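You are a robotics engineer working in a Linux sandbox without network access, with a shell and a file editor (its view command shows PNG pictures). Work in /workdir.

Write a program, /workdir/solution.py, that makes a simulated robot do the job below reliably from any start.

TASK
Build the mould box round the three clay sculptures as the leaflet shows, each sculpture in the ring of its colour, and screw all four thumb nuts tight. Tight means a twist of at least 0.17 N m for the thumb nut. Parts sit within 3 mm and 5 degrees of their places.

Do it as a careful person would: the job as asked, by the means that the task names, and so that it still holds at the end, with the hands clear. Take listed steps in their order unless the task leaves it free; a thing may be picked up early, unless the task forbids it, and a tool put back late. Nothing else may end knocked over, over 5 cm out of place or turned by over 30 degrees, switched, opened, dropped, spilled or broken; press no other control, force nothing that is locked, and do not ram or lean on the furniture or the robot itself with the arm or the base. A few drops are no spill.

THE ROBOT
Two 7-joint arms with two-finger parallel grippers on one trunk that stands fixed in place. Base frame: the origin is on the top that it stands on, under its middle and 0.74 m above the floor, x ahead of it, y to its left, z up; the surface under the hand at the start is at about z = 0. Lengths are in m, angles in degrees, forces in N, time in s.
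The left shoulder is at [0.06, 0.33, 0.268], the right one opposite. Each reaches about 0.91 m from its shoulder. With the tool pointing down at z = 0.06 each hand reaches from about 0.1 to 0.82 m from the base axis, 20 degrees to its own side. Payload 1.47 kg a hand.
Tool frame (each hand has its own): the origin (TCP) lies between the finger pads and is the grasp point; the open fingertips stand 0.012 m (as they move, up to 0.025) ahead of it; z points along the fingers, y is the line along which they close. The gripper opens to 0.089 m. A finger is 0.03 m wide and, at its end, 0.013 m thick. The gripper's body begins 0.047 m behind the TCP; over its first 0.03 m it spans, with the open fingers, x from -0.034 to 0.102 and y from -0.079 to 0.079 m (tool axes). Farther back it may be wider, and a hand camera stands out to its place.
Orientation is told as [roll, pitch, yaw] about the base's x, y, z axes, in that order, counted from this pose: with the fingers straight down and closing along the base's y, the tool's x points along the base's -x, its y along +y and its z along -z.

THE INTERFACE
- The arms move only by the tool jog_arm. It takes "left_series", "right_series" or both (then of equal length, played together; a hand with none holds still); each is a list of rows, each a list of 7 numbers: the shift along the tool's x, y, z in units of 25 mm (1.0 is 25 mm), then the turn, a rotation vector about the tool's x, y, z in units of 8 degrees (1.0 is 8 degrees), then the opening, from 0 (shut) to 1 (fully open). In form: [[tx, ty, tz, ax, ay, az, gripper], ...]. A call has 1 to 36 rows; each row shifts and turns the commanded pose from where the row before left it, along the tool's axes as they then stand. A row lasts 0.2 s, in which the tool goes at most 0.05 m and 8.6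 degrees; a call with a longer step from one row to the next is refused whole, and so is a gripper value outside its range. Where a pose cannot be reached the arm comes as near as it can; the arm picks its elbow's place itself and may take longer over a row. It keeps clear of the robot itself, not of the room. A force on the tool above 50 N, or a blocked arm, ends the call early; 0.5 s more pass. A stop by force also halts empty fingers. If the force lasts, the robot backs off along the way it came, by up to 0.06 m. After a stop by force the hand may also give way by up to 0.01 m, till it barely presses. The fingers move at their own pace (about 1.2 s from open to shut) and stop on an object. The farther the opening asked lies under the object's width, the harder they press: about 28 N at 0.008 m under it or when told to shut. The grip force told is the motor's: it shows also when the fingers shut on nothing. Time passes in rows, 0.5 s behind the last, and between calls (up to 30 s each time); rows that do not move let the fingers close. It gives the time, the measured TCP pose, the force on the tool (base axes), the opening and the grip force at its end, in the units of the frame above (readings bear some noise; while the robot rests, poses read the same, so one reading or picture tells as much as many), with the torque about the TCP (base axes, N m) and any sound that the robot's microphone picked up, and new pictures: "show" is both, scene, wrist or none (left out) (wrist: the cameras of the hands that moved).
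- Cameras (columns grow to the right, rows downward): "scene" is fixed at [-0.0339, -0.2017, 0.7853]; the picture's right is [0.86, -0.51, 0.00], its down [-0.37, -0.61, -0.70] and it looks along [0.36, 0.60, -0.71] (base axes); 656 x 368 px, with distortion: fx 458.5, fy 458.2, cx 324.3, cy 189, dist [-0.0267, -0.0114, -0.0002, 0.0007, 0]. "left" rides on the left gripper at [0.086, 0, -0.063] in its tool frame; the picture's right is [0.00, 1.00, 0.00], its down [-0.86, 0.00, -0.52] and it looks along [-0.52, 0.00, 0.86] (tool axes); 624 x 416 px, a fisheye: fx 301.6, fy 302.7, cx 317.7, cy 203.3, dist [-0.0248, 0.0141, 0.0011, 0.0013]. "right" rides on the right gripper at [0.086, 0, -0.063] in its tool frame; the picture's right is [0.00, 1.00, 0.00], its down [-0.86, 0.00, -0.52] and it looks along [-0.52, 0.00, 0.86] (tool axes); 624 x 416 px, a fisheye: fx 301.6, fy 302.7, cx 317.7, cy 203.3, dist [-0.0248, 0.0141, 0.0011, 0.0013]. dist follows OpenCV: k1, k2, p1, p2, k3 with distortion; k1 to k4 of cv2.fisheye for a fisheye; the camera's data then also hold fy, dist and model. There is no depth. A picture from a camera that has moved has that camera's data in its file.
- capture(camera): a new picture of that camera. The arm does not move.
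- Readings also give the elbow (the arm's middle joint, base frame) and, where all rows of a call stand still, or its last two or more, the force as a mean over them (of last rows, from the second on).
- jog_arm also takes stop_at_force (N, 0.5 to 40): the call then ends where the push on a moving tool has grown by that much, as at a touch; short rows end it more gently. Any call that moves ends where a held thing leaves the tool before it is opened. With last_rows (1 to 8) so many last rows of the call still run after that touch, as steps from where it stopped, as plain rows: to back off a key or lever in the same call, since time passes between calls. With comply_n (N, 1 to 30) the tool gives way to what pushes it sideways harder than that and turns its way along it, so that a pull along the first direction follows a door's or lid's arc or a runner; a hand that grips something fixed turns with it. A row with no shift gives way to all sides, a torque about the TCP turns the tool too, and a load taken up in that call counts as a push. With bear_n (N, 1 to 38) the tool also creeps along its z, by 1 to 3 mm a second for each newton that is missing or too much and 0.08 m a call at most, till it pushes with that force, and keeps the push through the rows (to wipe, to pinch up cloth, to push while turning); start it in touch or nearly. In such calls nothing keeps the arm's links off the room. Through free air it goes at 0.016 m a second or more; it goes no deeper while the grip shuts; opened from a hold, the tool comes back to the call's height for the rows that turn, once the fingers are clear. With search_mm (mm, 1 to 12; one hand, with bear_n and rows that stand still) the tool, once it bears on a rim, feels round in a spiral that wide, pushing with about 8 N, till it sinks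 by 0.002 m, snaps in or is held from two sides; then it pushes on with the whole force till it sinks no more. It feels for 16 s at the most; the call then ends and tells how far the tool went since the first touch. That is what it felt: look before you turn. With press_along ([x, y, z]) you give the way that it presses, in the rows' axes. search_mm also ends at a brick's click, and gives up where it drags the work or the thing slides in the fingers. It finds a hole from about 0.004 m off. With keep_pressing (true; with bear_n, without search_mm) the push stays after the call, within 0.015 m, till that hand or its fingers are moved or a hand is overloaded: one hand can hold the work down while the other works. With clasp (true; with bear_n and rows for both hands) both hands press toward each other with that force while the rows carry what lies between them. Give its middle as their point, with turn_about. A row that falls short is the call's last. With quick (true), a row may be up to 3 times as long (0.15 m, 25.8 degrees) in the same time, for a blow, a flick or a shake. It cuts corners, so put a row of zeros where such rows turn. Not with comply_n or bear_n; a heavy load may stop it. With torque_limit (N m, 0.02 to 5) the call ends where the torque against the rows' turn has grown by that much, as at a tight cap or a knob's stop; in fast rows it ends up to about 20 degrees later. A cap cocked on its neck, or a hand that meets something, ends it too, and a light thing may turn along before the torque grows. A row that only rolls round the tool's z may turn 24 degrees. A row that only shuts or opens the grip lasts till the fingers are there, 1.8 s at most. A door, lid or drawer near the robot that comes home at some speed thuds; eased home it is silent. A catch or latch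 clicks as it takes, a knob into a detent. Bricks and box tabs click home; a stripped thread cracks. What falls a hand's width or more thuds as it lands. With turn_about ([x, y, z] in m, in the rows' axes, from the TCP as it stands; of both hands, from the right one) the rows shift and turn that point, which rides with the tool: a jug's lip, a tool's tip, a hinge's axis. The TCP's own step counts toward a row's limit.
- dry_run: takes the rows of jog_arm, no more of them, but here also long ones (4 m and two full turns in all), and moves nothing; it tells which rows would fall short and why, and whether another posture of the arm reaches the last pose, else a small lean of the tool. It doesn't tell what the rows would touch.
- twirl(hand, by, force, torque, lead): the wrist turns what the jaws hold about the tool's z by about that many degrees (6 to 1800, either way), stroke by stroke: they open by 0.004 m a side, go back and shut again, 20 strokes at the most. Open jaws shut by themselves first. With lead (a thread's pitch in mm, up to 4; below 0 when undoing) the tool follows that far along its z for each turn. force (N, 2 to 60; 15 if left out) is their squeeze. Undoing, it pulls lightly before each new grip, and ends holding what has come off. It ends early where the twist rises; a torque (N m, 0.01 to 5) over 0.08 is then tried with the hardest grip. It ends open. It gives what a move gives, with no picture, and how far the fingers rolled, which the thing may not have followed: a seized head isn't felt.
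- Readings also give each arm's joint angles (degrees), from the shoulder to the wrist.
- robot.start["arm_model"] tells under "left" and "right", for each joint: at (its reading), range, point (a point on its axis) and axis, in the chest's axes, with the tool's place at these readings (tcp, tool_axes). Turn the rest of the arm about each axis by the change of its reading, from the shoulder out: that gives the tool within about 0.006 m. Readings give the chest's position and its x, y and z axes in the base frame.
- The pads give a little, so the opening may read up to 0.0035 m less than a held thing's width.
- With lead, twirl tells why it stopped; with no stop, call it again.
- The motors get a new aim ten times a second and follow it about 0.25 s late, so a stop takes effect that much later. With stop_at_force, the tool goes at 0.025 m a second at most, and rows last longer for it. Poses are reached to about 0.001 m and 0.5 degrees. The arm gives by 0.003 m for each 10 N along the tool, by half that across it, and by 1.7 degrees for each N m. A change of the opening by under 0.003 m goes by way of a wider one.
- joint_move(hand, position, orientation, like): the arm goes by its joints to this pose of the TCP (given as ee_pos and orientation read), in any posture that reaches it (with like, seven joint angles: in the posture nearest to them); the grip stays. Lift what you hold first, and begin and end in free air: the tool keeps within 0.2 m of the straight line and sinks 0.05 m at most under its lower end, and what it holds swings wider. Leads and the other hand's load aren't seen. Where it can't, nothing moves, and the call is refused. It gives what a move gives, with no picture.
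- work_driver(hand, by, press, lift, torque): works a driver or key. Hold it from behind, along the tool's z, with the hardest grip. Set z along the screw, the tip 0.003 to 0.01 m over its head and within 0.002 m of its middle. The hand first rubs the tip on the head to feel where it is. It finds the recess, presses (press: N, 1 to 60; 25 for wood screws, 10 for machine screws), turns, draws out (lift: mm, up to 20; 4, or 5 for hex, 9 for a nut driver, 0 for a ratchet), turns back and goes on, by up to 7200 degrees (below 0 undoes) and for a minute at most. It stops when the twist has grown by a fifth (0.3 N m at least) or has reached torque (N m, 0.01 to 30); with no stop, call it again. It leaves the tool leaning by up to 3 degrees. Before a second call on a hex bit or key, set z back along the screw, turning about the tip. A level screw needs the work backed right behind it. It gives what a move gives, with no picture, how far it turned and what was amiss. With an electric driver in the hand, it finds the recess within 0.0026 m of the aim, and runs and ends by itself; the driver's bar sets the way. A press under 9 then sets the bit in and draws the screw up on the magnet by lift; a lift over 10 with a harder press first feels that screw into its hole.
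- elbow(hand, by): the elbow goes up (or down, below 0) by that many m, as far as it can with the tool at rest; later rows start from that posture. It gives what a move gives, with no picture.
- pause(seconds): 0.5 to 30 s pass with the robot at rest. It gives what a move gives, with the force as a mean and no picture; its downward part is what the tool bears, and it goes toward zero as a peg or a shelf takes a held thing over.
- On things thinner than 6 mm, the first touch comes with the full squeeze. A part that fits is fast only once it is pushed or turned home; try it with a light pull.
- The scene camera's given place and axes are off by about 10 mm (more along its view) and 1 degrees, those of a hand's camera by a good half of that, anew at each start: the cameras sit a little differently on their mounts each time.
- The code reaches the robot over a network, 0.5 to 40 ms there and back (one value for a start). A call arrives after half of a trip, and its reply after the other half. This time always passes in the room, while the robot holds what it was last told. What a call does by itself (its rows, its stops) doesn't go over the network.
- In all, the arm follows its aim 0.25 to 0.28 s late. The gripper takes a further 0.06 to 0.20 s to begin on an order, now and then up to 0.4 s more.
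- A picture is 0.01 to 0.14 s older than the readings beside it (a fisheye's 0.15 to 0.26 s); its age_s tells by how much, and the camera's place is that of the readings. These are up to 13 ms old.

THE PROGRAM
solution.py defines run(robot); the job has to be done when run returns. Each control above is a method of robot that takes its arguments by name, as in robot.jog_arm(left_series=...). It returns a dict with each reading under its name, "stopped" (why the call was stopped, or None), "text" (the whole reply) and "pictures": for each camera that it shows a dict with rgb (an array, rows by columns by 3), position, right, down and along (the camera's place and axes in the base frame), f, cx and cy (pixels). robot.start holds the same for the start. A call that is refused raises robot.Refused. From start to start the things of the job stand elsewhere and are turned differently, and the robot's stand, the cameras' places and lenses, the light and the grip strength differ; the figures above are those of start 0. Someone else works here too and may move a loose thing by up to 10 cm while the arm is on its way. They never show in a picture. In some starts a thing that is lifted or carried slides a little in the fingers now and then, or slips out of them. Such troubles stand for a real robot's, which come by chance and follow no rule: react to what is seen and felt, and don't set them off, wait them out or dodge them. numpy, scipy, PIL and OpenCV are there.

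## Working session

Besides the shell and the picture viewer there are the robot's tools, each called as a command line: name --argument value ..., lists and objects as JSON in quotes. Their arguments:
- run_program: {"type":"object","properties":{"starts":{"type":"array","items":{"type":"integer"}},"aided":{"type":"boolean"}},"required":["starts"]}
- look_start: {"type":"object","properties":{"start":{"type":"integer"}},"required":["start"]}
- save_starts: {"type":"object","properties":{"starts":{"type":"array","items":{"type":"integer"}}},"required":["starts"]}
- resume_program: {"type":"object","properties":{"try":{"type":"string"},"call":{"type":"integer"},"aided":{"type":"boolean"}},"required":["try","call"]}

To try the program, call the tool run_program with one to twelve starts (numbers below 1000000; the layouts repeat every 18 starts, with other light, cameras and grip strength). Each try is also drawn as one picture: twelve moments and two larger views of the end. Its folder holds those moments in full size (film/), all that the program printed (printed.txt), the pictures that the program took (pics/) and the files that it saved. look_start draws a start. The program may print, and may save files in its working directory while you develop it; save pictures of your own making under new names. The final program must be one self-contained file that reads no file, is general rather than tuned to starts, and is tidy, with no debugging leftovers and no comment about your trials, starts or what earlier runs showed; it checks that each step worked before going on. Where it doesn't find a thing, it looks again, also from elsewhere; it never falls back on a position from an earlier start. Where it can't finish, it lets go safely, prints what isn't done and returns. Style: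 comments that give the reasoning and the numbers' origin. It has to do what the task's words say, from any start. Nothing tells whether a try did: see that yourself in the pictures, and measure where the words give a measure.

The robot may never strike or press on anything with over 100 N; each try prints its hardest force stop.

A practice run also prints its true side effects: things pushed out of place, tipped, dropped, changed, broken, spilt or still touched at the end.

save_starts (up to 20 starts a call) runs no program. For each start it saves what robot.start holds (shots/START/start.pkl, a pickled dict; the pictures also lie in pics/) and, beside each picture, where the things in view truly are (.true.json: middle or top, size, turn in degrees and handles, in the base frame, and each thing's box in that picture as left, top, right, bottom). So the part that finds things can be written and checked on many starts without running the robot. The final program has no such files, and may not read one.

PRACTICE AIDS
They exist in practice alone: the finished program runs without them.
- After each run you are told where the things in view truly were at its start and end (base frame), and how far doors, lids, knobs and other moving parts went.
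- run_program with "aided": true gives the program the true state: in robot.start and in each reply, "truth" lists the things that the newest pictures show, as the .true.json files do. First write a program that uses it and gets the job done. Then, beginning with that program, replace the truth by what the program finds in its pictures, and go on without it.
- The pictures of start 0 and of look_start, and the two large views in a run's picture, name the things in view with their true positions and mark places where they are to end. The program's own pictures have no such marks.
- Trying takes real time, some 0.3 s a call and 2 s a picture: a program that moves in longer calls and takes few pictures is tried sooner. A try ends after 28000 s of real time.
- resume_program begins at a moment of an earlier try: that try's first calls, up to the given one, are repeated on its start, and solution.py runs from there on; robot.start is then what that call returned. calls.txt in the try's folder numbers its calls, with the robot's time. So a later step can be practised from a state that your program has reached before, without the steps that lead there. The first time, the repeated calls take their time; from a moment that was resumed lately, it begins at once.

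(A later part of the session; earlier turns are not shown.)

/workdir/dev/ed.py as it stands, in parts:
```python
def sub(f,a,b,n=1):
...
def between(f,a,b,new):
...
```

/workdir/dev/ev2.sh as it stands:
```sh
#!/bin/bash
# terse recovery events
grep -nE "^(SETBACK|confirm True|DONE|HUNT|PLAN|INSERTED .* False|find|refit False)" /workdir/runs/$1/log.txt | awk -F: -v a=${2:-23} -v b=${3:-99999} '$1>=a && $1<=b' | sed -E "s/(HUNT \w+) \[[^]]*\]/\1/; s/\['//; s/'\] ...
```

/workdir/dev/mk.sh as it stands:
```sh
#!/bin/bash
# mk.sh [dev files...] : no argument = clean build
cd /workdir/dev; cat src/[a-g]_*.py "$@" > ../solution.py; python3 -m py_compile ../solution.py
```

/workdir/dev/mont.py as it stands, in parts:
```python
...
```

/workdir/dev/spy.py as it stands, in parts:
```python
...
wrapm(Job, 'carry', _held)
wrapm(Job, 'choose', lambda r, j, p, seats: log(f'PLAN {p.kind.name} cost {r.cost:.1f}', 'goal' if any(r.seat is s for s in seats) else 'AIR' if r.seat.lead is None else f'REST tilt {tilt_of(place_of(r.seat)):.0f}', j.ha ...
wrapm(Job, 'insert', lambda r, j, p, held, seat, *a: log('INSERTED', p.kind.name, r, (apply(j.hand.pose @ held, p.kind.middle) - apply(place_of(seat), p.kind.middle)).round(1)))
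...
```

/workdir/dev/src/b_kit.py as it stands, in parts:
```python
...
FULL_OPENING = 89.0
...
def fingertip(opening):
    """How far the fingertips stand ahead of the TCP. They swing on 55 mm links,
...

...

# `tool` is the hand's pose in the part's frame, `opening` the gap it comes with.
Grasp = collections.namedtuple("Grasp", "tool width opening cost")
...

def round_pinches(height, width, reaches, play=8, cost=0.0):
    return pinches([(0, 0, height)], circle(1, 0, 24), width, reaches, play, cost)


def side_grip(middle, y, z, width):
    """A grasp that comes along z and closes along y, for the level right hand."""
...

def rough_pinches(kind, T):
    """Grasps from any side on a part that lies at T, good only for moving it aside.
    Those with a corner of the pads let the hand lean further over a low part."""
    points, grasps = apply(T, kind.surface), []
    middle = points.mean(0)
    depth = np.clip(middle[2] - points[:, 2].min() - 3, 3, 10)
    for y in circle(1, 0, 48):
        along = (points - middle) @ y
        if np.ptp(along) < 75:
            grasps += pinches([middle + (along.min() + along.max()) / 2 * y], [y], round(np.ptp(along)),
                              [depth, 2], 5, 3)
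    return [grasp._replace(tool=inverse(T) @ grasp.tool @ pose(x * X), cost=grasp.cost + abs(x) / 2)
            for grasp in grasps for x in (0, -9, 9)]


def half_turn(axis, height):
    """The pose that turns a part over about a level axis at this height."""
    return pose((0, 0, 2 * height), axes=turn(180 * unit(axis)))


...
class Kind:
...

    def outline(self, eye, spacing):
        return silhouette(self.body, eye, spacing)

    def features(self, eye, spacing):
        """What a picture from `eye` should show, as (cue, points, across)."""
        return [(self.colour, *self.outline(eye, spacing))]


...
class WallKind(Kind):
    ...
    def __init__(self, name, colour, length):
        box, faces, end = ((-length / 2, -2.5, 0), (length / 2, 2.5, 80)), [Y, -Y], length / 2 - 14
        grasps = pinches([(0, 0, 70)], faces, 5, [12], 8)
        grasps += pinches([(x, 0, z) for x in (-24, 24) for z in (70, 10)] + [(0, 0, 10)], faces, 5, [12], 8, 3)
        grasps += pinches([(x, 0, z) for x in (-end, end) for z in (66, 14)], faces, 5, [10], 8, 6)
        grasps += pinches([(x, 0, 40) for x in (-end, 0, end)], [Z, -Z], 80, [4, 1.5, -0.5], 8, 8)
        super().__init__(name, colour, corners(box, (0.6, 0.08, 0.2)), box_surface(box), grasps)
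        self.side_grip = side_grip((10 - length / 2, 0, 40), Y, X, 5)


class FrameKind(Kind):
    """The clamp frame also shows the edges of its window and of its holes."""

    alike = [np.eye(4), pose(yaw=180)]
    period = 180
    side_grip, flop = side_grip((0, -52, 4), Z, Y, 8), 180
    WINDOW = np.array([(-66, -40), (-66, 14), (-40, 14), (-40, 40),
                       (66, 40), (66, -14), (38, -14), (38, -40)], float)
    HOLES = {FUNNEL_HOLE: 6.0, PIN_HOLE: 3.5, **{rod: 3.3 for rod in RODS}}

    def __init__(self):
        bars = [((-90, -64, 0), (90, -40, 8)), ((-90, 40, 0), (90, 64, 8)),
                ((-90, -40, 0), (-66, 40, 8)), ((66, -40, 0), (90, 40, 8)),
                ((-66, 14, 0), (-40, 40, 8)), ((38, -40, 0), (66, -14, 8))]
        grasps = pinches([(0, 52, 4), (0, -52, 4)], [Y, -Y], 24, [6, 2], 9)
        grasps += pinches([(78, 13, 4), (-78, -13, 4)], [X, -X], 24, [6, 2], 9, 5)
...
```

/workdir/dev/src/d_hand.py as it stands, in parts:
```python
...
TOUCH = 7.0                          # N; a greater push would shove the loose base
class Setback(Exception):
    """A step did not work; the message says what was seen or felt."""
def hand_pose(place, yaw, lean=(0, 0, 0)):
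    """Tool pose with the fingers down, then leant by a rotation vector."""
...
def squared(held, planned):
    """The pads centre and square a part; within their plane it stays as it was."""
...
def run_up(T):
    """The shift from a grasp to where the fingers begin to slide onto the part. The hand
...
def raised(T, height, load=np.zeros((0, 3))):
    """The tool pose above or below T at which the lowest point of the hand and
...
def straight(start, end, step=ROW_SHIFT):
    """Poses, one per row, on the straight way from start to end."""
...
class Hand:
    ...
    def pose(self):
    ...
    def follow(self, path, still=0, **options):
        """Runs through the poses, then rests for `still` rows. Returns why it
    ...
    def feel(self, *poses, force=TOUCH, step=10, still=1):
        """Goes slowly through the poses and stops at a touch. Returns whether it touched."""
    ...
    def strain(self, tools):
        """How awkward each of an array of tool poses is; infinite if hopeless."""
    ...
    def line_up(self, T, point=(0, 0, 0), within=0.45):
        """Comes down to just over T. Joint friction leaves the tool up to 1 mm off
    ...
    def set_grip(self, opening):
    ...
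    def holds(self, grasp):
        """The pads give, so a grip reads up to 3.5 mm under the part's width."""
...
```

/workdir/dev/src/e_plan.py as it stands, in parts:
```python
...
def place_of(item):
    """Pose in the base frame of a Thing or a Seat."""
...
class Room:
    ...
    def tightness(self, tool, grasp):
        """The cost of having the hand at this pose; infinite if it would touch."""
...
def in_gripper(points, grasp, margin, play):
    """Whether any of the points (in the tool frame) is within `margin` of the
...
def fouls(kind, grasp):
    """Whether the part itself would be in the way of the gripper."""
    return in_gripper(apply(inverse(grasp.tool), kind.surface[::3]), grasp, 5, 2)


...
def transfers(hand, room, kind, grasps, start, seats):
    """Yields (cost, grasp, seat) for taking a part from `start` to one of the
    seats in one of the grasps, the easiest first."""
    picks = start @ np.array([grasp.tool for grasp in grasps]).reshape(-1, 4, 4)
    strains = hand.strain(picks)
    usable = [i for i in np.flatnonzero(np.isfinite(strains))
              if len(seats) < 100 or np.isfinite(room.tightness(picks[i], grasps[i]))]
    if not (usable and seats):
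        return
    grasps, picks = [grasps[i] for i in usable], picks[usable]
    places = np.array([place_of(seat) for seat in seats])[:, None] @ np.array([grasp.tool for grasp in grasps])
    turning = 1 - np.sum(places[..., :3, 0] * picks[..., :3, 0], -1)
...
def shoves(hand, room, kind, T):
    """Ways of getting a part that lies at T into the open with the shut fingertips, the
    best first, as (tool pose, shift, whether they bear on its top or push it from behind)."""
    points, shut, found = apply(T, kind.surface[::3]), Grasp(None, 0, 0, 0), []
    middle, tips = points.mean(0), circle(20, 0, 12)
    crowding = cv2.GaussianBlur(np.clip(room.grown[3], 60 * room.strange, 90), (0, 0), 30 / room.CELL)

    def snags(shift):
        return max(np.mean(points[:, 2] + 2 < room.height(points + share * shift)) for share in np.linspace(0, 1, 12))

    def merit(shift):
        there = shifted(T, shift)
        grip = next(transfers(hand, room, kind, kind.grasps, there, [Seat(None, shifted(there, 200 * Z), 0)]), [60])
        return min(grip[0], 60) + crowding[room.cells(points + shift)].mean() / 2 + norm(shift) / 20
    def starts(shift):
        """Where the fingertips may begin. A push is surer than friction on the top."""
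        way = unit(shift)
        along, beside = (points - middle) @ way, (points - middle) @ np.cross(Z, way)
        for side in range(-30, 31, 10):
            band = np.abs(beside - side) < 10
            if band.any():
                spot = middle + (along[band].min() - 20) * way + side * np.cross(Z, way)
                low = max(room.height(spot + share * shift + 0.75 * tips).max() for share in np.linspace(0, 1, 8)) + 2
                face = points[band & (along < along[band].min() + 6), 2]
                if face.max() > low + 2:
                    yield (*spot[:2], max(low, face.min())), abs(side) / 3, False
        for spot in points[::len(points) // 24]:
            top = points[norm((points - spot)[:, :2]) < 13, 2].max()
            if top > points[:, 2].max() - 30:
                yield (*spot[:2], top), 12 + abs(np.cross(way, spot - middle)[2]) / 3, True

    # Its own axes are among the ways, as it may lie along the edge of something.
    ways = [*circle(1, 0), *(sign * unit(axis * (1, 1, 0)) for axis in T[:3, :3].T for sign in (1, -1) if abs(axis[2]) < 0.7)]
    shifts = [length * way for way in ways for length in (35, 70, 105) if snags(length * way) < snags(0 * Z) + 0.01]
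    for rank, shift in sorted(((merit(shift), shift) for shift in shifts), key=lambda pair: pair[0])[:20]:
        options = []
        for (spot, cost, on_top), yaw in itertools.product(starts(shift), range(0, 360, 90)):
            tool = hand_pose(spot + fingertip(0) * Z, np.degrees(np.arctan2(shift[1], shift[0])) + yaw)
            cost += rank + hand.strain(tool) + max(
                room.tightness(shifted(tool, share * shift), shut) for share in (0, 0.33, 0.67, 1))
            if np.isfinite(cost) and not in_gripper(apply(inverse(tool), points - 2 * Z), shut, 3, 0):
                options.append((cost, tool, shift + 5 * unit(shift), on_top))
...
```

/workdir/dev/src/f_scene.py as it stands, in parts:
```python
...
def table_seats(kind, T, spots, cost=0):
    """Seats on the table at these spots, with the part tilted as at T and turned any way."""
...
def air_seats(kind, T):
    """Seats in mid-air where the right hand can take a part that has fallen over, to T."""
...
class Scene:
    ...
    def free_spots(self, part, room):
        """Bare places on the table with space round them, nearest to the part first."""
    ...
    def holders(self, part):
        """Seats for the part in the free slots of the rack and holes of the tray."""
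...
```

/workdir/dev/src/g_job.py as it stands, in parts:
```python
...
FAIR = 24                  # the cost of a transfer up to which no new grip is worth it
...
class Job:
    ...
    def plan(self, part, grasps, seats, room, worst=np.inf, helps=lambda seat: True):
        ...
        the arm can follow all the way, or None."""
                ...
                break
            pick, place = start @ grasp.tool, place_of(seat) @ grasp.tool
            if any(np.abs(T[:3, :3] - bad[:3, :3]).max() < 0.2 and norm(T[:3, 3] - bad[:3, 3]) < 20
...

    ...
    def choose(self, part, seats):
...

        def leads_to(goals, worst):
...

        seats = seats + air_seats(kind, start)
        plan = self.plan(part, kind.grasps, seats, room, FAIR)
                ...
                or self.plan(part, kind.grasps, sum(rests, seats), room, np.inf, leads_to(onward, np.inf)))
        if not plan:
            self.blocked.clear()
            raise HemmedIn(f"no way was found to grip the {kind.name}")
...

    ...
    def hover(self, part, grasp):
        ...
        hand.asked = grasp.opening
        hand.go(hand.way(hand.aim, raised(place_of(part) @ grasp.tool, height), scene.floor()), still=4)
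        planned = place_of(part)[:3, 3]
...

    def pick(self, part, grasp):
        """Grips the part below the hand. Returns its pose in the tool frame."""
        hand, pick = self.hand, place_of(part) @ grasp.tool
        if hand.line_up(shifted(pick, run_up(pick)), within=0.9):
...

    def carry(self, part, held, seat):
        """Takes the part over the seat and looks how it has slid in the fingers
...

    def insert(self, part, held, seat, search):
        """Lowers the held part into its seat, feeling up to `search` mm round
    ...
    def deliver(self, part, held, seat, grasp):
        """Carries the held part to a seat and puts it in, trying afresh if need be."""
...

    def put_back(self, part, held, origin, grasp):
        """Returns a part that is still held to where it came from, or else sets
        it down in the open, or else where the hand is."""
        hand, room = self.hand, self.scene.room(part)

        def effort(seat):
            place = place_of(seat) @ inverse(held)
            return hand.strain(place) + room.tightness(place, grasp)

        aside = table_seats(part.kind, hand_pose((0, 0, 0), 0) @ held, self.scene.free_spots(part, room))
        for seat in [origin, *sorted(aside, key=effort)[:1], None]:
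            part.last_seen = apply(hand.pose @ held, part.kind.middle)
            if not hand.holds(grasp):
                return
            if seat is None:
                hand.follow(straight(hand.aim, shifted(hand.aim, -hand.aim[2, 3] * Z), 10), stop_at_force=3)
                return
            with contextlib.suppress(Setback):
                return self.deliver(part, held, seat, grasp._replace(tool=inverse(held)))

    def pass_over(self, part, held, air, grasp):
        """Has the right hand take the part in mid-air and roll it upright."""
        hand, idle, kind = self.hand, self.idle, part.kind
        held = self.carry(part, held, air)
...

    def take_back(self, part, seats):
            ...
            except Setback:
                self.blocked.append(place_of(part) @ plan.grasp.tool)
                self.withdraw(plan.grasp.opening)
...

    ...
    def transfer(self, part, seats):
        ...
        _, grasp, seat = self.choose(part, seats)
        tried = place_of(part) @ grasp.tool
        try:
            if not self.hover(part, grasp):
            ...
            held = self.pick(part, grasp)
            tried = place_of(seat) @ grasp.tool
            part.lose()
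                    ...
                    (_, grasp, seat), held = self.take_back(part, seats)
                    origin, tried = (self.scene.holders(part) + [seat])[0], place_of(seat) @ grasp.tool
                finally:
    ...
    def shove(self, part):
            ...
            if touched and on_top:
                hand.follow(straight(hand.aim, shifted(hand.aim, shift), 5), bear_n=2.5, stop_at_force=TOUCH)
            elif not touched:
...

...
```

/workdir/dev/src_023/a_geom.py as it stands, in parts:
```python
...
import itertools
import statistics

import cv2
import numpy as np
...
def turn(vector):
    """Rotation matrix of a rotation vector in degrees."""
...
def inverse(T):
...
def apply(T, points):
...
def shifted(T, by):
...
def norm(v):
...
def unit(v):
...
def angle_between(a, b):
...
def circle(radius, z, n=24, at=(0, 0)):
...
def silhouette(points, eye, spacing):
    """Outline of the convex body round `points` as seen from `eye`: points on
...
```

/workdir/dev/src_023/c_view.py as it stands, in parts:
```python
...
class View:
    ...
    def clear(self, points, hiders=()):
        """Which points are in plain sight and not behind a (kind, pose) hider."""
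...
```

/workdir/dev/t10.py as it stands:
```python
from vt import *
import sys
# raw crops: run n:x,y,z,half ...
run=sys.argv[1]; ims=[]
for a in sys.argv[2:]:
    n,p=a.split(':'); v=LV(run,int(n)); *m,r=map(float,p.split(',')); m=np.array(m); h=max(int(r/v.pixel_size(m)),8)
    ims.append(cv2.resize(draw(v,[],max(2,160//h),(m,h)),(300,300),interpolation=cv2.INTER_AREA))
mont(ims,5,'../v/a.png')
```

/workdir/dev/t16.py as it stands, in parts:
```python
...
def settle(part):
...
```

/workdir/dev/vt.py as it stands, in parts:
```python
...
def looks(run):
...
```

View /workdir/v/a.png

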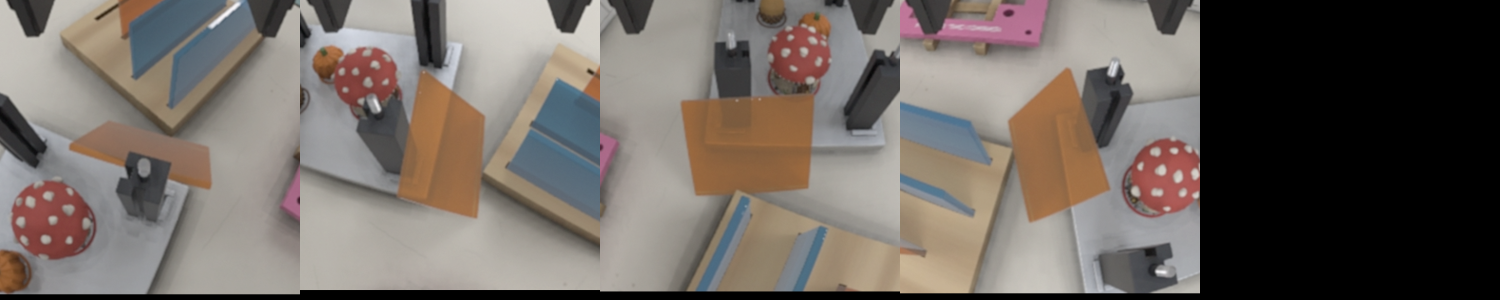

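```bash
cd /workdir/dev; W=150 ./ev2.sh 033_start65 305 1130; sed -n 503,520p ../runs/033_start65/log.txt | grep -o "#[0-9]* capture" | tr '\n' ' '; sed -n 326,342p ../runs/033_start65/log.txt | grep -o "#[0-9]* capture" | tr '\n' ' '
```

```text
309:!! DROP at row 10/37 [158 636 233]
325:HUNT True short wall [216.7 467.4 13.5] t 91.2 | err [0.7 0.4 0.5] t 91
342:HUNT True short wall [216.1 467.2 12.5] t 91.4 | err [0.1 0.2 -0.5] t 91
347:PLAN short wall cost 35.8 AIR [190 48 22 -238 3 0] [312 -40 325 -50 -12 -10]
381:PLAN short wall cost 1.2 goal [295 -35 352 -235 0 -0] [245 8 97 -193 0 0]
432:confirm True 0.68/159 off [-0.1 -0.5 -0.7]
433:DONE True short wall 480s
434:PLAN short wall cost 2.5 goal [360 77 88 -136 0 0] [318 36 97 -221 0 0]
471:confirm True 0.64/159 off [0.2 -1.5 -0.2]
472:DONE True short wall 520s
473:PLAN long wall cost 1.2 goal [390 72 88 -131 0 0] [229 30 97 -125 0 0]
486:!! DROP at row 6/20 [198 689 233]
502:HUNT False [([0.211, 0.701, 0.056], 28), ([0.218, 0.724, 0.045], 4)]
518:HUNT False [([0.211, 0.701, 0.056], 28), ([0.218, 0.724, 0.045], 4)]
536:HUNT True long wall [212.1 701.3 55.8] t 28.0 | err [1.1 0.3 -0.2] t 28
553:HUNT True long wall [212 701.3 55.7] t 27.9 | err [1 0.3 -0.3] t 28
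556:PLAN long wall cost 5.3 REST tilt 28 [401 68 66 -135 0 -0] [446 -81 47 -166 0 -0]
567:!! the grip on the long wall is 10 mm wide
578:refit False 0.36/144 rack [159.5 698.7 10 ] t 0.0
579:find True 0.18/258 0.30/271 0.14/253 0.49/279 rack [138.6 691.3 10 ] t 0.0
581:refit False 0.08/144 long wall [216.7 704.5 55.7] t 27.9 | err [5.7 5.5 -4.3] t 0
585:HUNT False [([0.211, 0.699, 0.06], 0), ([0.208, 0.72, 0.045], 0)]
601:HUNT True long wall [211.8 699.8 59.2] t 0.6 | err [0.8 0.8 -0.8] t 0
608:PLAN long wall cost 6.6 REST tilt 1 [401 68 70 -158 -3 7] [209 -72 51 -198 2 7]
617:!! the grip on the long wall is 10 mm wide
628:refit False 0.24/147 rack [151.4 697.1 10 ] t 0.0
629:find False 0.13/248 0.18/265 0.04/248 0.31/237 rack
631:refit False 0.02/166 long wall [213.8 700.6 59.2] t 0.6 | err [4.8 4.6 -0.8] t 0
635:HUNT True long wall [212.1 697 58.7] t 3.9 | err [3.1 1 -1.3] t 0
646:refit False 0.18/682 rack [150.8 699.6 10 ] t 0.0
647:find True 0.16/784 0.25/847 0.63/880 0.32/871 rack [151.8 724.7 10 ] t 0.0
653:HUNT True long wall [209.9 696 59.2] t 0.3 | err [0.9 0 -0.8] t 0
658:PLAN long wall cost 6.7 REST tilt 0 [396 68 70 -180 0 -0] [215 -65 51 -167 0 0]
669:!! the grip on the long wall is 10 mm wide
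680:refit False 0.13/149 rack [153.7 726.9 10 ] t 0.0
681:find True 0.31/219 0.81/227 0.22/210 0.43/228 rack [166 747.3 10 ] t 0.0
683:refit False 0.02/165 long wall [206.7 699.5 59.2] t 0.3 | err [-16.3 -24.5 14.2] t 0
687:HUNT False [([0.162, 0.712, 0.023], 90), ([0.223, 0.724, 0.045], 0)]
703:HUNT True long wall [162.8 712.3 22.3] t 91.2 | err [0.8 0.3 -0.7] t 90
720:HUNT True long wall [162.7 712.3 22.2] t 89.1 | err [0.7 0.3 -0.8] t 90
721:!! no way was found to grip the long wall
722:DONE False long wall 800s
723:PLAN long wall cost 0.6 goal [427 67 88 -180 0 0] [229 31 97 -126 0 0]
759:confirm True 0.99/227 off [0.3 -0 -1.8]
760:DONE True long wall 843s
761:PLAN long wall cost 17.0 AIR [453 74 38 -187 -1 0] [256 -20 326 -70 0 -0]
770:!! the grip on the long wall is 29 mm wide
783:refit False 0.07/182 long wall [164.1 711.3 22.2] t 89.1 | err [-23.9 12.3 -0.8] t 90
787:HUNT True long wall [188.7 700.1 22.2] t 88.3 | err [0.7 1.1 -0.8] t 90
804:HUNT True long wall [188.6 700 22.2] t 89.6 | err [0.6 1 -0.8] t 90
805:PLAN long wall cost 16.8 AIR [392 71 38 -194 -0 0] [281 -31 326 -239 0 0]
816:!! the grip on the long wall is 52 mm wide
829:refit False 0.22/181 long wall [193.1 702.1 22.2] t 89.6 | err [-13.9 10.1 -0.8] t 90
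833:HUNT True long wall [206.8 692.7 21.8] t 90.6 | err [-0.2 0.7 -1.2] t 90
850:HUNT True long wall [207 692.7 22.2] t 89.6 | err [0 0.7 -0.8] t 90
851:PLAN long wall cost 16.8 AIR [448 67 38 -189 -0 0] [256 -20 326 -70 -0 0]
865:!! row 3 : the held thing left the tool
883:HUNT True long wall [203.8 694.8 21.2] t 90.5 | err [-0.2 0.8 -1.8] t 90
900:HUNT True long wall [204.3 694.5 22.2] t 90.5 | err [0.3 0.5 -0.8] t 90
901:PLAN long wall cost 16.8 AIR [449 67 38 -189 -0 0] [256 -20 326 -70 -0 0]
912:!! the grip on the long wall is 10 mm wide
925:refit False 0.31/204 long wall [217.2 690.2 22.2] t 90.5 | err [-3.8 3.2 -0.8] t 90
929:HUNT True long wall [221.1 687.8 21.6] t 91.4 | err [0.1 0.8 -1.4] t 90
946:HUNT True long wall [221.3 687.8 22 ] t 90.6 | err [0.3 0.8 -1 ] t 90
947:PLAN long wall cost 16.9 AIR [393 66 38 -190 -1 0] [281 -31 326 -239 0 -0]
963:!! row 4 : the held thing left the tool
981:HUNT True long wall [313 189.4 42.3] t 32.0 | err [1 0.4 0.3] t 146
998:HUNT True long wall [312.7 189.3 41.7] t 33.0 | err [0.7 0.3 -0.3] t 146
999:PLAN long wall cost 27.0 REST tilt 0 [297 -41 76 -234 25 -23] [487 67 85 -179 -0 7]
1038:INSERTED long wall False [-1.7 -0.4 9 ]
1066:confirm True 0.99/225 off [-0.9 -1.5 -0.5]
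1067:PLAN long wall cost 0.7 goal [425 67 88 -180 0 0] [320 20 97 -115 0 0]
1102:confirm True 0.97/247 off [-1.3 0.3 -0.6]
1103:DONE True long wall 1268s
1104:PLAN clamp frame cost 5.2 goal [480 46 41 -135 0 0] [229 30 121 -125 0 0]
#380 capture #383 capture #386 capture #389 capture #392 capture #244 capture #247 capture #250 capture #253 capture 
```

```bash
cd /workdir/dev; sed -n 556,577p ../runs/033_start65/log.txt | cut -c1-170 | grep -v miss; sed -n 608,620p ../runs/033_start65/log.txt | cut -c1-170 | grep -v miss; for a in 537 586 636 688 1085; do sed -n "$a,$((a+17))p" ../runs/033_start65/log.txt | grep -o "#[0-9]* capture" | tr '\n' ' '; echo; done
```

```text
PLAN long wall cost 5.3 REST tilt 28 [ 401.   68.   66. -135.    0.   -0.    0.] [ 446.  -81.   47. -166.    0.   -0.    0.]
  #422 638s jog_a L22 p[211.2 701.9 124.8] o[  0.   -0.1 -67.7] F[ 0.3  0.4 -0.3] T-0.05 w72.1  
  #423 capture
refit True 0.80/233 long wall [212.6 700.8  55.7] yaw -59.4 tilt 27.9 | err [ 1.6 -0.2 -0.3] yaw -59.0 tilt 28
  #424 641s jog_a L8 stop_a=7.0 p[211.7 701.4  72.6] o[  0.   -0.1 -67.7] F[ 0.6 -0.8  0.6] T0.02 w72.1  
  #425 642s jog_a L3 stop_a=7.0 p[213.  700.5  73.6] o[  0.   -0.1 -67.7] F[ 0.9 -0.8  0. ] T0.02 w72.1  
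  #426 643s jog_a L4 stop_a=7.0 p[213.1 702.   66. ] o[  0.   -0.1 -67.7] F[ 0.4 -0.4 -1.3] T0.0 w72.1  
  #427 649s jog_a L1 p[213.2 702.1  66.5] o[  0.1  -0.1 -67.7] F[0.1 0.4 1.3] T0.01 w10.1  
SETBACK the grip on the long wall is 10 mm wide
  #428 650s jog_a L1 p[212.7 701.7  66. ] o[  0.1  -0.1 -67.7] F[ 0.2 -0.1  0.1] T-0.03 w72.5  
  #429 652s jog_a L4 p[211.4 700.1 154.9] o[  0.2  -0.1 -67.7] F[-0.3  0.   0.2] T-0.02 w72.5  
  #431 654s jog_a L11 p[285.9 656.1 277.6] o[   0.5   -0.1 -125.1] F[-0.1 -0.2 -0.2] T0.02 w88.7  
  #432 capture
  #434 657s jog_a L12 p[449.6 365.2 278.2] o[   0.3    0.4 -175.1] F[ 0.  -0.4 -0. ] T0.03 w88.7  
  #435 capture
  #437 660s jog_a L12 p[338.6  50.5 279.2] o[  0.1   0.2 135. ] F[-0.2 -0.2  0.1] T0.0 w88.7  
  #438 capture
refit True 0.80/1115 base [309.3 441.8  57. ] yaw -94.9 tilt 0.0 | err [ 0.3  0.8 -0. ] yaw -95.0 tilt 0
refit True 0.75/605 tray [348.9 216.2  15. ] yaw -91.0 tilt 0.0
PLAN long wall cost 6.6 REST tilt 1 [ 401.   68.   70. -158.   -3.    7.    0.] [ 209.  -72.   51. -198.    2.    7.    0.]
  #464 688s jog_a L14 p[210.7 702.7 134.9] o[  0.   -7.5 -90. ] F[ 0.   0.2 -0.1] T0.0 w70.0  
  #465 capture
refit True 0.88/110 long wall [212.1 698.2  59.2] yaw 112.6 tilt 0.6 | err [ 1.1 -0.8 -0.8] yaw -68.0 tilt 0
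  #466 691s jog_a L8 stop_a=7.0 p[211.4 699.3  78. ] o[  0.1  -7.5 -90. ] F[-0.2 -0.3 -0.7] T-0.01 w70.0  
  #467 692s jog_a L4 stop_a=7.0 p[211.7 699.7  70.6] o[  0.1  -7.5 -90. ] F[0.  0.4 0.1] T-0.01 w70.0  
  #468 698s jog_a L1 p[211.7 699.7  70.6] o[  0.1  -7.5 -90. ] F[0.2 0.  0.3] T0.0 w10.1  
SETBACK the grip on the long wall is 10 mm wide
  #469 700s jog_a L1 p[211.7 699.7  70.4] o[  0.1  -7.5 -90. ] F[ 0.  -0.1  0.3] T-0.02 w70.6  
  #470 701s jog_a L4 p[210.6 699.2 155.2] o[  0.1  -7.3 -90. ] F[ 0.8  0.4 -0.2] T-0.03 w70.6  
  #472 703s jog_a L9 p[286.5 656.5 277.7] o[   0.4    0.  -125.1] F[ 0.1 -0.2  0.1] T0.03 w89.0  
#407 capture #410 capture #413 capture #416 capture 
#441 capture #444 capture #447 capture #450 capture 
#482 capture #485 capture #488 capture #491 capture 
#520 capture #523 capture #526 capture #529 capture #532 capture 
#806 capture #809 capture 
```

```bash
cd /workdir/dev; python3 t10.py 033_start65 407:170,690,30,170 413:170,690,30,170 432:170,690,30,170 474:170,690,30,170 523:170,690,30,170 529:170,690,30,170 809:170,690,30,170 2>&1 | tail -3; cat vt.py | head -60
```

```text
    L=_L[run]; x=L[n]; d='/workdir/runs/'+run+'/'
                 ~^^^
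KeyError: 474
import pickle,json,glob,time
for f in sorted(glob.glob('/workdir/dev/src/*.py')): exec(compile(open(f).read(),f,'exec'))
from mont import mont
np.set_printoptions(suppress=True,precision=2,linewidth=200)
def mk(cal): return pose(cal[:3],axes=turn(cal[3:6]))
def V(f,mount=np.eye(4)):
    d=pickle.load(open(f,'rb')); v=View(d['pic'],mount,pose(d['p']*1000,axes=d['R']),d['w']*1000); v.truth=d.get('truth'); return v
def draw(v,items,scale=2,crop=None):
    im=cv2.resize(np.clip(255*(v.rgb[...,::-1]/255)**0.75,0,255).astype(np.uint8),None,fx=scale,fy=scale,interpolation=cv2.INTER_CUBIC)
    for group,T,*bl in items:
        hid=bl[0] if bl else []
        for kind,off in group:
            W=T@off
            for cue,pts,out in kind.features(apply(inverse(W),v.eye),3*v.pixel_size(W[:3,3])):
                P=apply(W,pts); c=v.clear(P,list(hid)+[(k,T@o) for k,o in group if o is not off])
                if not c.any(): continue
                seen,across,found=v.measure(cue,P[c],out[c]@W[:3,:3].T,2.5); uv=v.project(P[c]); r=abs(((uv-seen)*across).sum(1))
                for p,f,rr in zip(uv,found,r):
                    cv2.circle(im,tuple(((p+.5)*scale-.5).round().astype(int)),1,(0,255,0) if f and rr<1.2 else (0,200,255) if f else (0,0,255),-1)
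    if crop is not None:
        c=((v.project(np.array(crop[0],float))+.5)*scale).astype(int); h=crop[1]*scale; im=np.pad(im,((h,h),(h,h),(0,0)))[max(c[1],0):max(c[1],0)+2*h,max(c[0],0):max(c[0],0)+2*h]
    return np.ascontiguousarray(im[::-1,::-1])
NAMES={'mould box base':BASE,'clay cottage':COTTAGE,'clay pumpkin':PUMPKIN,'clay acorn':ACORN,'corner post':POST,'short wall':SHORT_WALL,'long wall':LONG_WALL,'clamp frame':FRAME,'pouring funnel':FUNNEL,'depth pin':PIN,'thumb nut':NUT}
KINDS={k.name:k for k in list(NAMES.values())+[TRAY,RACK,TRESTLE]}
def looks(run):
    d='/workdir/runs/'+run+'/'; f=open(d+'looks.pkl','rb'); L={}
    while True:
        try: x=pickle.load(f); L[x['n']]=x
        except EOFError: break
    return L
_L={}
import os
MOUNTS=pickle.load(open('/workdir/dev/mounts.pkl','rb')) if os.path.exists('/workdir/dev/mounts.pkl') else {}
def LV(run,n,mount=None):
    if run not in _L: _L[run]=looks(run)
    L=_L[run]; x=L[n]; d='/workdir/runs/'+run+'/'
    f=sorted(glob.glob(d+'pics/*_left.png'),key=lambda f:int(f.split('/')[-1].split('_')[0]))[1:][sorted(L).index(n)]
    p=json.load(open(f[:-3]+'json')); p['rgb']=cv2.imread(f)[...,::-1]
    v=View(p,MOUNTS.get(run,L[max(L)]['mount']) if mount is None else mount,x['tool'],x['opening']); v.truth=x['truth']; v.n=n
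    v.things=[(KINDS[a],T) for a,T,c in x['things'] if T is not None]
    return v
def true(v,kind,near=None):
    ts=[t for t in v.truth if NAMES.get(t['name']) is kind]
    if not ts: return None
    t=ts[0] if near is None else min(ts,key=lambda t:norm(np.array(t['centre'])*1000-near))
    return pose(np.r_[t['centre'][:2],t['foot_top_z'][0]]*1000,t['yaw'])
```

View /workdir/v/a.png

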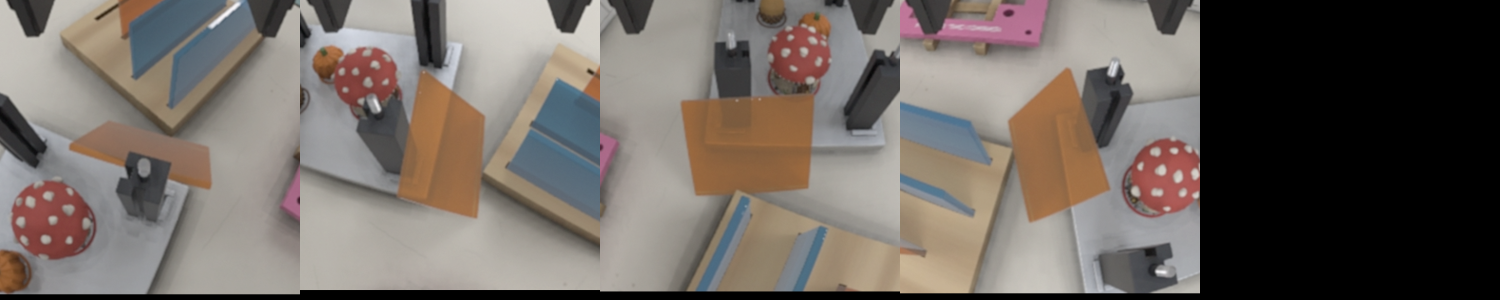

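```bash
cd /workdir/dev; python3 t10.py 033_start65 407:170,690,30,170 413:170,690,30,170 432:170,690,30,170 441:170,690,30,170 482:170,690,30,170 523:170,690,30,170 529:170,690,30,170 809:170,690,30,170 2>&1 | tail -3
```

```text
(no output)
```

View /workdir/v/a.png

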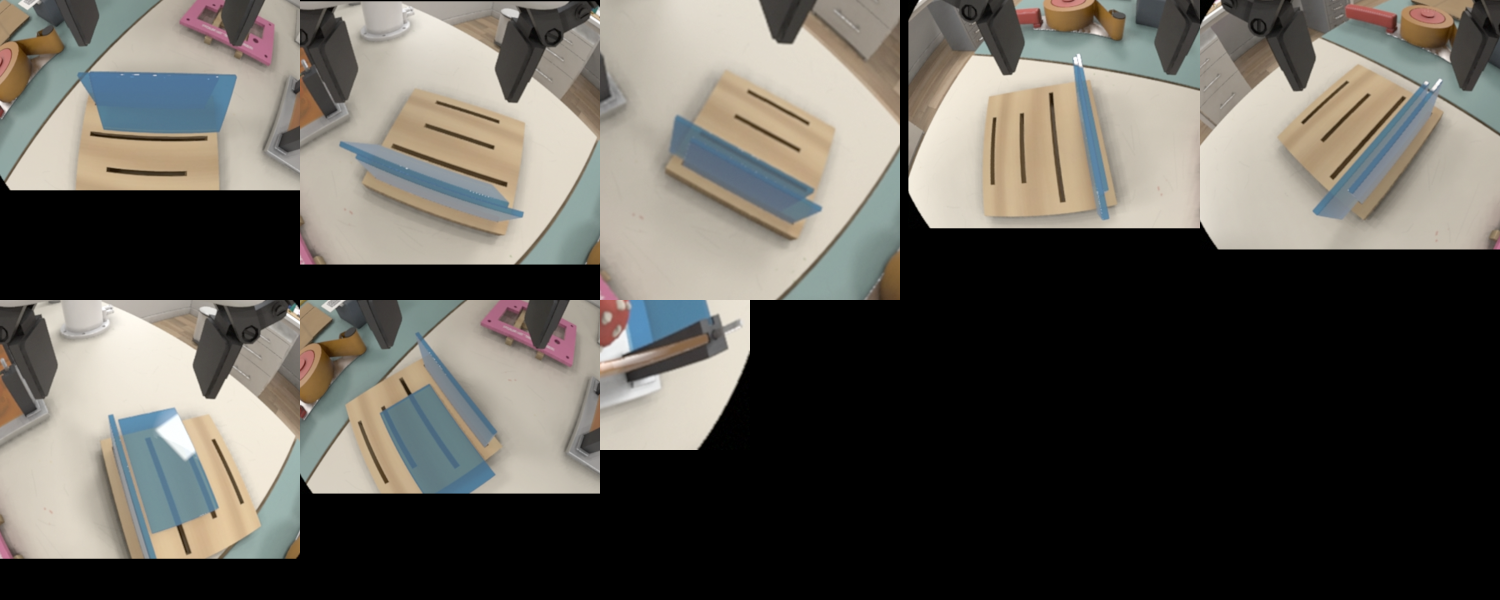

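```bash
cd /workdir/dev; cp -r src src_033; cat ed.py; grep -n "\.grasps\|Grasp(" src/*.py | cut -c1-170; cat t16.py
```

```text
def sub(f,a,b,n=1):
    f=f if '.' in f else __import__('glob').glob(f'/workdir/dev/src/{f}_*.py')[0]
    s=open(f).read(); assert s.count(a)>=1,(f,a); assert n==0 or s.count(a)==1,('many',f,a); open(f,'w').write(s.replace(a,b))
def between(f,a,b,new):
    f=f if '.' in f else __import__('glob').glob(f'/workdir/dev/src/{f}_*.py')[0]
    s=open(f).read(); i=s.index(a); j=s.index(b,i) if b else len(s); open(f,'w').write(s[:i]+new+s[j:])
src/b_kit.py:76:        grasps.append(Grasp(tool, width, min(width + 2 * play, FULL_OPENING), cost + rank))
src/b_kit.py:87:    return Grasp(tool, width, width + 20, 0)
src/b_kit.py:132:        self.grasps = grasps
src/e_plan.py:128:    points, shut, found = apply(T, kind.surface[::3]), Grasp(None, 0, 0, 0), []
src/e_plan.py:137:        grip = next(transfers(hand, room, kind, kind.grasps, there, [Seat(None, shifted(there, 200 * Z), 0)]), [60])
src/f_scene.py:125:                if thing.kind.grasps and thing.last_seen is not None:
src/g_job.py:191:        return next(transfers(self.hand, room, kind, kind.grasps, start, seats), [np.inf])[0]
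src/g_job.py:205:        plan = self.plan(part, kind.grasps, seats, room, FAIR)
src/g_job.py:210:        plan = (self.plan(part, kind.grasps, rests[0], room, 1.5 * FAIR, leads_to(seats, FAIR))
src/g_job.py:211:                or self.plan(part, kind.grasps, seats, room, 1.5 * FAIR))
src/g_job.py:213:            plan = plan or self.plan(part, kind.grasps, places, room, 2 * FAIR,
src/g_job.py:218:        plan = (plan or self.plan(part, [*kind.grasps, *rough_pinches(kind, start)], aside, room, np.inf,
src/g_job.py:220:                or self.plan(part, kind.grasps, sum(rests, seats), room, np.inf, leads_to(onward, np.inf)))
from vt import *
import sys
def job_of(s):
    rd=pickle.load(open(f'/workdir/shots/{s}/start.pkl','rb'))
    class R:
        start=rd
        def dry_run(s,**k): return {'text':'every row'}
    j=Job(R()); sc=j.scene; tr={}
    for t in json.load(open(f'/workdir/shots/{s}/pics/000_scene.true.json'))['things']:
        tr.setdefault(NAMES[t['name']],[]).append(pose(np.r_[t['centre'][:2],t['foot_top_z'][0]]*1000,t['yaw']))
    sc.base.put(tr[BASE][0])
    for k in (ACORN,PUMPKIN,COTTAGE): sc.of_kind(k)[0].put(tr[k][0])
    sc.tray.put(tr[POST][0]@inverse(TRAY.holds[0][1])); sc.rack.put(tr[SHORT_WALL][0]@inverse(RACK.holds[0][1])); sc.trestle.put(tr[FRAME][0]@inverse(TRESTLE.holds[0][1]))
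    posts = apply(place_of(sc.tray), [offset[:3, 3] for kind, offset in TRAY.holds if kind is POST]); sc.leaflet=np.array([posts[:, 0].max() + 45, posts[:, 1].mean()])
    sc.bare=np.ones(Table.SPOTS.shape[:2],bool).ravel()
    return j
def show(j,part,seats,p,t):
    f=lambda T:'%d'%tilt_of(T@pose(axes=DOWN))
    return f"{p.cost:.0f} {'goal' if any(p.seat is s for s in seats) else 'rest'+('H' if p.seat.carrier else '')+f' t{tilt_of(place_of(p.seat)):.0f}'} {f(place_of(part)@p.grasp.tool)}>{f(place_of(p.seat)@p.grasp.tool)}"+(f' {time.time()-t:.0f}s' if time.time()-t>4 else '')
def upto(j,kind,verbose=False):
    for k,carrier,places,lead in j.steps():
        waiting=j.scene.of_kind(k); seats=[Seat(carrier,T@A,lead) for T in places for A in k.same]
        if k is kind: return waiting[0],seats
        for i,part in enumerate(waiting[:]):
            if verbose:
                t=time.time(); part=min(waiting,key=lambda p:j.effort(k,place_of(p),seats,j.scene.room(p))); waiting.remove(part)
                try: p=j.choose(part,seats)
                except Setback as e: print('   ',e); p=Plan(99,k.grasps[0],seats[0])
                if p.cost>9 or not any(p.seat is s for s in seats): print('   ',k.name,show(j,part,seats,p,t))
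                seat=p.seat if any(p.seat is s for s in seats) else seats[0]
            else: seat=seats[0]
            part.put(place_of(seat),seat.carrier); taken=apply(seat.offset,k.middle); seats=[s for s in seats if norm(apply(s.offset,k.middle)-taken)>10]
def attitudes(kind):
    if kind.tilts: return [turn(t*X) for t in kind.tilts if t or kind is NUT]
    if kind is FRAME: return [np.eye(3),turn(180*X)]
    if kind is POST: return [turn(90*X)@turn(a*Z) for a in (0,90,180,270)]
    return [turn(90*X)]
def drop(j,part,rng,A=None):
    kind=part.kind; a=place_of(part)[:3,3]; b=place_of(j.scene.base)[:3,3]; room=j.scene.room(part); At=attitudes(kind)
    while True:
        T=pose(a+(b-a)*rng.uniform(0,0.7)+rng.normal(0,60,3),rng.uniform(0,360))@pose(axes=At[rng.integers(len(At))] if A is None else A)
        P=apply(T,kind.surface); h=room.height(P)
        if np.ptp(h)<1 and h.max()<20: part.put(shifted(T,(h.max()-P[:,2].min())*Z)); return
def settle(part):
    k,T=part.kind,place_of(part)
    if part.carrier and k.tilts: part.put(place_of(min(JJ.scene.holders(part),key=lambda s:norm(place_of(s)[:3,3]-T[:3,3]))),part.carrier)
    elif k.tilts:
        t=max(t for t in k.tilts if t<=tilt_of(T)+1); ax=unit(np.cross(Z,T[:3,2])+1e-9); m=apply(T,k.middle)
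        T=pose(axes=turn(ax*(t-tilt_of(T)))@T[:3,:3]); T=shifted(T,m-apply(T,k.middle)); part.put(shifted(T,-apply(T,k.surface)[:,2].min()*Z))
def solve(j,part,seats):
    global JJ; JJ=j
    out=[]
    for i in range(6):
        t=time.time()
        try: p=j.choose(part,seats)
        except Setback as e: out.append(f'NONE {time.time()-t:.0f}s'); break
        out.append(show(j,part,seats,p,t))
        if any(p.seat is s for s in seats): break
        if p.seat.lead is None:
            out[-1]+=' AIR'; k=part.kind; R=offered(k.flop); part.put(min((R@inverse(offered())@place_of(p.seat)@A for A in k.same),key=tilt_of)); j.passing=True
            j.idle.readings['right_ee_pos']=R[:3,3]/1000; j.idle.readings['right_orientation']=Rotation.from_matrix(R[:3,:3]@DOWN).as_euler('xyz',degrees=True); continue
        j.passing=False; part.put(place_of(p.seat),p.seat.carrier); settle(part)
    return out
if __name__=='__main__':
    if sys.argv[1]=='all':
        for s in range(18): print('layout',s); upto(job_of(s),None,True)
    else:
        for name in sys.argv[1].split(','):
            kind=globals()[name]
            for n in eval(sys.argv[2]):
                rng=np.random.default_rng(n); s=n%18; j=job_of(s); part,seats=upto(j,kind); drop(j,part,rng); T=place_of(part)
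                print(name,n,apply(T,kind.middle).round(),f't{tilt_of(T):.0f}:',' | '.join(solve(j,part,seats)),flush=True)
```

```bash
cd /workdir/dev; cat > e7.py <<'EOF'
from ed import *
sub('a','import statistics\n','import statistics\nimport typing\n')
between('b','# `tool` is the hand','def round_pinches','''
class Grasp(typing.NamedTuple):
    tool: np.ndarray           # the hand's pose in the part's frame
    width: float
    opening: float             # the gap that the fingers come with
    cost: float = 0
    dip: float = 0             # how far they may go on, though they brush what the part lies on
    slant: np.ndarray = None   # from `tool` to where they close, if that is to turn the part

    @property
    def entry(self):
        return self.tool if self.slant is None else self.tool @ self.slant


def pinches(middles, axes, width, reaches, play, cost=0.0, dip=0.0):
    """Grasps that close along `axes` on a part `width` thick at `middles`, from
    every side, with the fingertips going `reaches` past that point. The first
    reach is the firmest; `play` is the gap left beside each finger."""
    grasps = []
    for middle, y, (rank, reach), angle in itertools.product(
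            middles, axes, enumerate(reaches), np.arange(0, 360, 7.5)):
        z = turn(angle * y) @ (X if abs(y[2]) > 0.5 else -Z)
        tool = pose(middle + (reach - fingertip(width)) * z, axes=np.c_[np.cross(y, z), y, z])
        grasps.append(Grasp(tool, width, min(width + 2 * play, FULL_OPENING), cost + rank, dip))
    return grasps


''')
sub('b','return Grasp(tool, width, width + 20, 0)','return Grasp(tool, width, width + 20)')
between('b','def rough_pinches','def half_turn','')
sub('b','''    def outline(self, eye, spacing):
        return silhouette(self.body, eye, spacing)

''','''    def grasps_at(self, T):
        """The grasps for a part that stands or lies at T."""
        return self.grasps

    def rough_grasps_at(self, T):
        """Further ones, good only for moving it aside."""
        return []

    def outline(self, eye, spacing):
        return silhouette(self.body, eye, spacing)

''')
sub('b','''    def features(self, eye, spacing):
        on, out = self.outline(eye, spacing)
        plain =''','''    def rough_grasps_at(self, T):
        """Pinches from any side. Those with a corner of the pads let the hand
        lean further over a low part."""
        points, grasps = apply(T, self.surface), []
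        middle = points.mean(0)
        depth = np.clip(middle[2] - points[:, 2].min() - 3, 3, 10)
        for y in circle(1, 0, 48):
            along = (points - middle) @ y
            centre = middle + (along.min() + along.max()) / 2 * y
            grasps += pinches([centre], [y], round(np.ptp(along)), [depth, 2], 5, 3)
        return [grasp._replace(tool=inverse(T) @ grasp.tool @ pose(x * X), cost=grasp.cost + abs(x) / 2)
                for grasp in grasps for x in (0, -9, 9)]

    def features(self, eye, spacing):
        on, out = self.outline(eye, spacing)
        plain =''')
sub('b','''        grasps += pinches([(x, 0, 40) for x in (-end, 0, end)], [Z, -Z], 80, [4, 1.5, -0.5], 8, 8)
''','''        # The rounded fingertips ride up over an edge unless they have all of its 5 mm.
        grasps += pinches([(x, 0, 40) for x in (-end, 0, end)], [Z, -Z], 80, [-0.5], 8, 8, dip=3.3)
''')
sub('b','''        self.side_grip = side_grip((10 - length / 2, 0, 40), Y, X, 5)
''','''        self.side_grip = side_grip((10 - length / 2, 0, 40), Y, X, 5)

    def grasps_at(self, T):
        """There is seldom room to lean the hand as far as a leaning wall, so
        that is also pinched with the pads more upright, and righted by them."""
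        lean = 90 - min(angle_between(T[:3, 1], Z), angle_between(T[:3, 1], -Z))
        if not 10 < lean < 75:
            return self.grasps
        hinge, pivot = unit(np.cross(Z, T[:3, 1] * T[2, 1])), (fingertip(5) - 11) * Z
        grasps = list(self.grasps)
        for grasp, angle in itertools.product(self.grasps, (min(lean, 50), lean / 2)):
            axes = T[:3, :3] @ grasp.tool[:3, :3]
            if grasp.width == 5 and axes[2, 2] < 0:
                spin = turn(angle * hinge @ axes)
                grasps.append(grasp._replace(opening=19 + 26 * np.tan(np.radians(angle)), cost=grasp.cost + angle / 8,
                                             slant=pose(pivot - spin @ pivot, axes=spin)))
        return grasps
''')
sub('e','''    return in_gripper(apply(inverse(grasp.tool), kind.surface[::3]), grasp, 5, 2)''',
'''    points = kind.surface[::3]
    return (in_gripper(apply(inverse(grasp.tool), points), grasp, 5, 2)
            or in_gripper(apply(inverse(grasp.entry), points), grasp, 5, (grasp.opening - grasp.width) / 2 - 2))''')
sub('e','picks = start @ np.array([grasp.tool for grasp in grasps]).reshape(-1, 4, 4)','picks = start @ np.array([grasp.entry for grasp in grasps]).reshape(-1, 4, 4)')
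sub('e','Grasp(None, 0, 0, 0), []','Grasp(None, 0, 0), []')
sub('e','''    middle, tips = points.mean(0), circle(20, 0, 12)
''','''    middle, tips, grasps = points.mean(0), circle(20, 0, 12), kind.grasps_at(T)
''')
sub('e','transfers(hand, room, kind, kind.grasps, there,','transfers(hand, room, kind, grasps, there,')
sub('e','''            top = points[norm((points - spot)[:, :2]) < 13, 2].max()
            if top > points[:, 2].max() - 30:
''','''            top = points[norm((points - spot)[:, :2]) < 13, 2].max()
            if np.ptp(points[:, 2]) < 45:
''')
sub('e','for length in (35, 70, 105)','for length in (25, 45, 70, 105)')
sub('g','''            pick, place = start @ grasp.tool, place_of''','''            pick, place = start @ grasp.entry, place_of''')
sub('g','return next(transfers(self.hand, room, kind, kind.grasps, start, seats), [np.inf])[0]','return next(transfers(self.hand, room, kind, kind.grasps_at(start), start, seats), [np.inf])[0]')
between('g','        seats = seats + air_seats','        if not plan:\n            self.blocked.clear()','''        seats, grasps = seats + air_seats(kind, start), kind.grasps_at(start)
        plan = self.plan(part, grasps, seats, room, FAIR)
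        if plan:
            return plan
        spots = self.scene.free_spots(part, room)
        rests, samples = self.scene.rests(part, spots), self.scene.rests(part, spots[::4])
        plan = (self.plan(part, grasps, rests[0], room, 1.5 * FAIR, leads_to(seats, FAIR))
                or self.plan(part, grasps, seats, room, 1.5 * FAIR))
        for stage, places in enumerate(rests):
            plan = plan or self.plan(part, grasps, places, room, 2 * FAIR,
                                     leads_to(sum(samples[:stage], seats), 2 * FAIR))
        # Hemmed in, it is first moved into the open as it lies, by whatever grip there is.
        aside = table_seats(kind, start, [spot for spot in spots if norm(spot - start[:3, 3] * (1, 1, 0)) > 50])
        onward = sum(samples, seats)
        plan = (plan or self.plan(part, grasps + kind.rough_grasps_at(start), aside, room, np.inf,
                                  leads_to(onward, 1.8 * FAIR))
                or self.plan(part, grasps, sum(rests, seats), room, np.inf, leads_to(onward, np.inf)))
''')
sub('g','raised(place_of(part) @ grasp.tool, height)','raised(place_of(part) @ grasp.entry, height)')
between('g','        hand, pick = self.hand, place_of(part) @ grasp.tool','    def carry','''        hand, pick = self.hand, place_of(part) @ grasp.entry @ pose(grasp.dip * Z)
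        if hand.line_up(shifted(pick, run_up(pick)), within=0.9):
            hand.settle(pick)
        if hand.pose[2, 3] - pick[2, 3] > 2:
            raise Setback(f"the fingers touched something above the {part.kind.name}")
        hand.set_grip(0)
        planned = inverse(grasp.tool)
        held = squared(inverse(hand.pose) @ place_of(part) @ grasp.entry @ planned, planned)
        if grasp.slant is not None:
            # The part can only swing into line once its foot is off the ground.
            hand.feel(shifted(hand.aim, 25 * Z), force=2 * TOUCH, step=4, still=3)
        if not hand.holds(grasp):
            raise Setback(f"the grip on the {part.kind.name} is {hand.opening:.0f} mm wide")
        return held

''')
between('g','    def put_back','    def pass_over','''    def put_back(self, part, held, origin, grasp):
        """Returns a part that is still held to where it came from or to a holder,
        or else sets it down in the open, or else where the hand is."""
        hand, scene = self.hand, self.scene
        room = scene.room(part)

        def easiest(seats):
            places = [place_of(seat) @ inverse(held) for seat in seats]
            efforts = [hand.strain(place) + room.tightness(place, grasp) for place in places]
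            return [seats[i] for i in np.argsort(efforts)[:1] if np.isfinite(efforts[i])]

        aside = table_seats(part.kind, hand_pose((0, 0, 0), 0) @ held, scene.free_spots(part, room))
        for seat in easiest([origin] + scene.holders(part)) + easiest(aside) + [None]:
            part.last_seen = apply(hand.pose @ held, part.kind.middle)
            if not hand.holds(grasp):
                return
            if seat is None:
                hand.follow(straight(hand.aim, shifted(hand.aim, -hand.aim[2, 3] * Z), 10), stop_at_force=3)
                return
            with contextlib.suppress(Setback):
                return self.deliver(part, held, seat, grasp._replace(tool=inverse(held)))

''')
sub('g','self.blocked.append(place_of(part) @ plan.grasp.tool)','self.blocked.append(place_of(part) @ plan.grasp.entry)')
sub('g','        tried = place_of(part) @ grasp.tool\n','        tried = place_of(part) @ grasp.entry\n')
sub('g','origin, tried = (self.scene.holders(part) + [seat])[0], place_of(seat) @ grasp.tool','tried = place_of(seat) @ grasp.tool')
sub('g','bear_n=2.5, stop_at_force=TOUCH)','bear_n=2.5, stop_at_force=2 * TOUCH)')
EOF
python3 e7.py; sed -i 's/j.hand.polar(place_of(p) @ r.grasp.tool).round()/r.grasp.width, round(r.grasp.opening), j.hand.polar(place_of(p) @ r.grasp.entry).round()/' spy.py; sed -i 's/place_of(part)@p.grasp.tool/place_of(part)@p.grasp.entry/' t15.py t16.py; ./mk.sh
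python3 - <<'EOF'
import sys; sys.path.insert(0,'.')
from vt import looks
for r,a,b in (('033_start69',269,300),('033_start65',416,425),('033_start70',275,300)):
    print(r,[n for n in looks(r) if a<=n<=b])
EOF
```

```text
033_start69 [269, 272, 280, 283, 292, 295]
033_start65 [416, 423]
033_start70 [275, 278, 290, 293, 296, 299]
```

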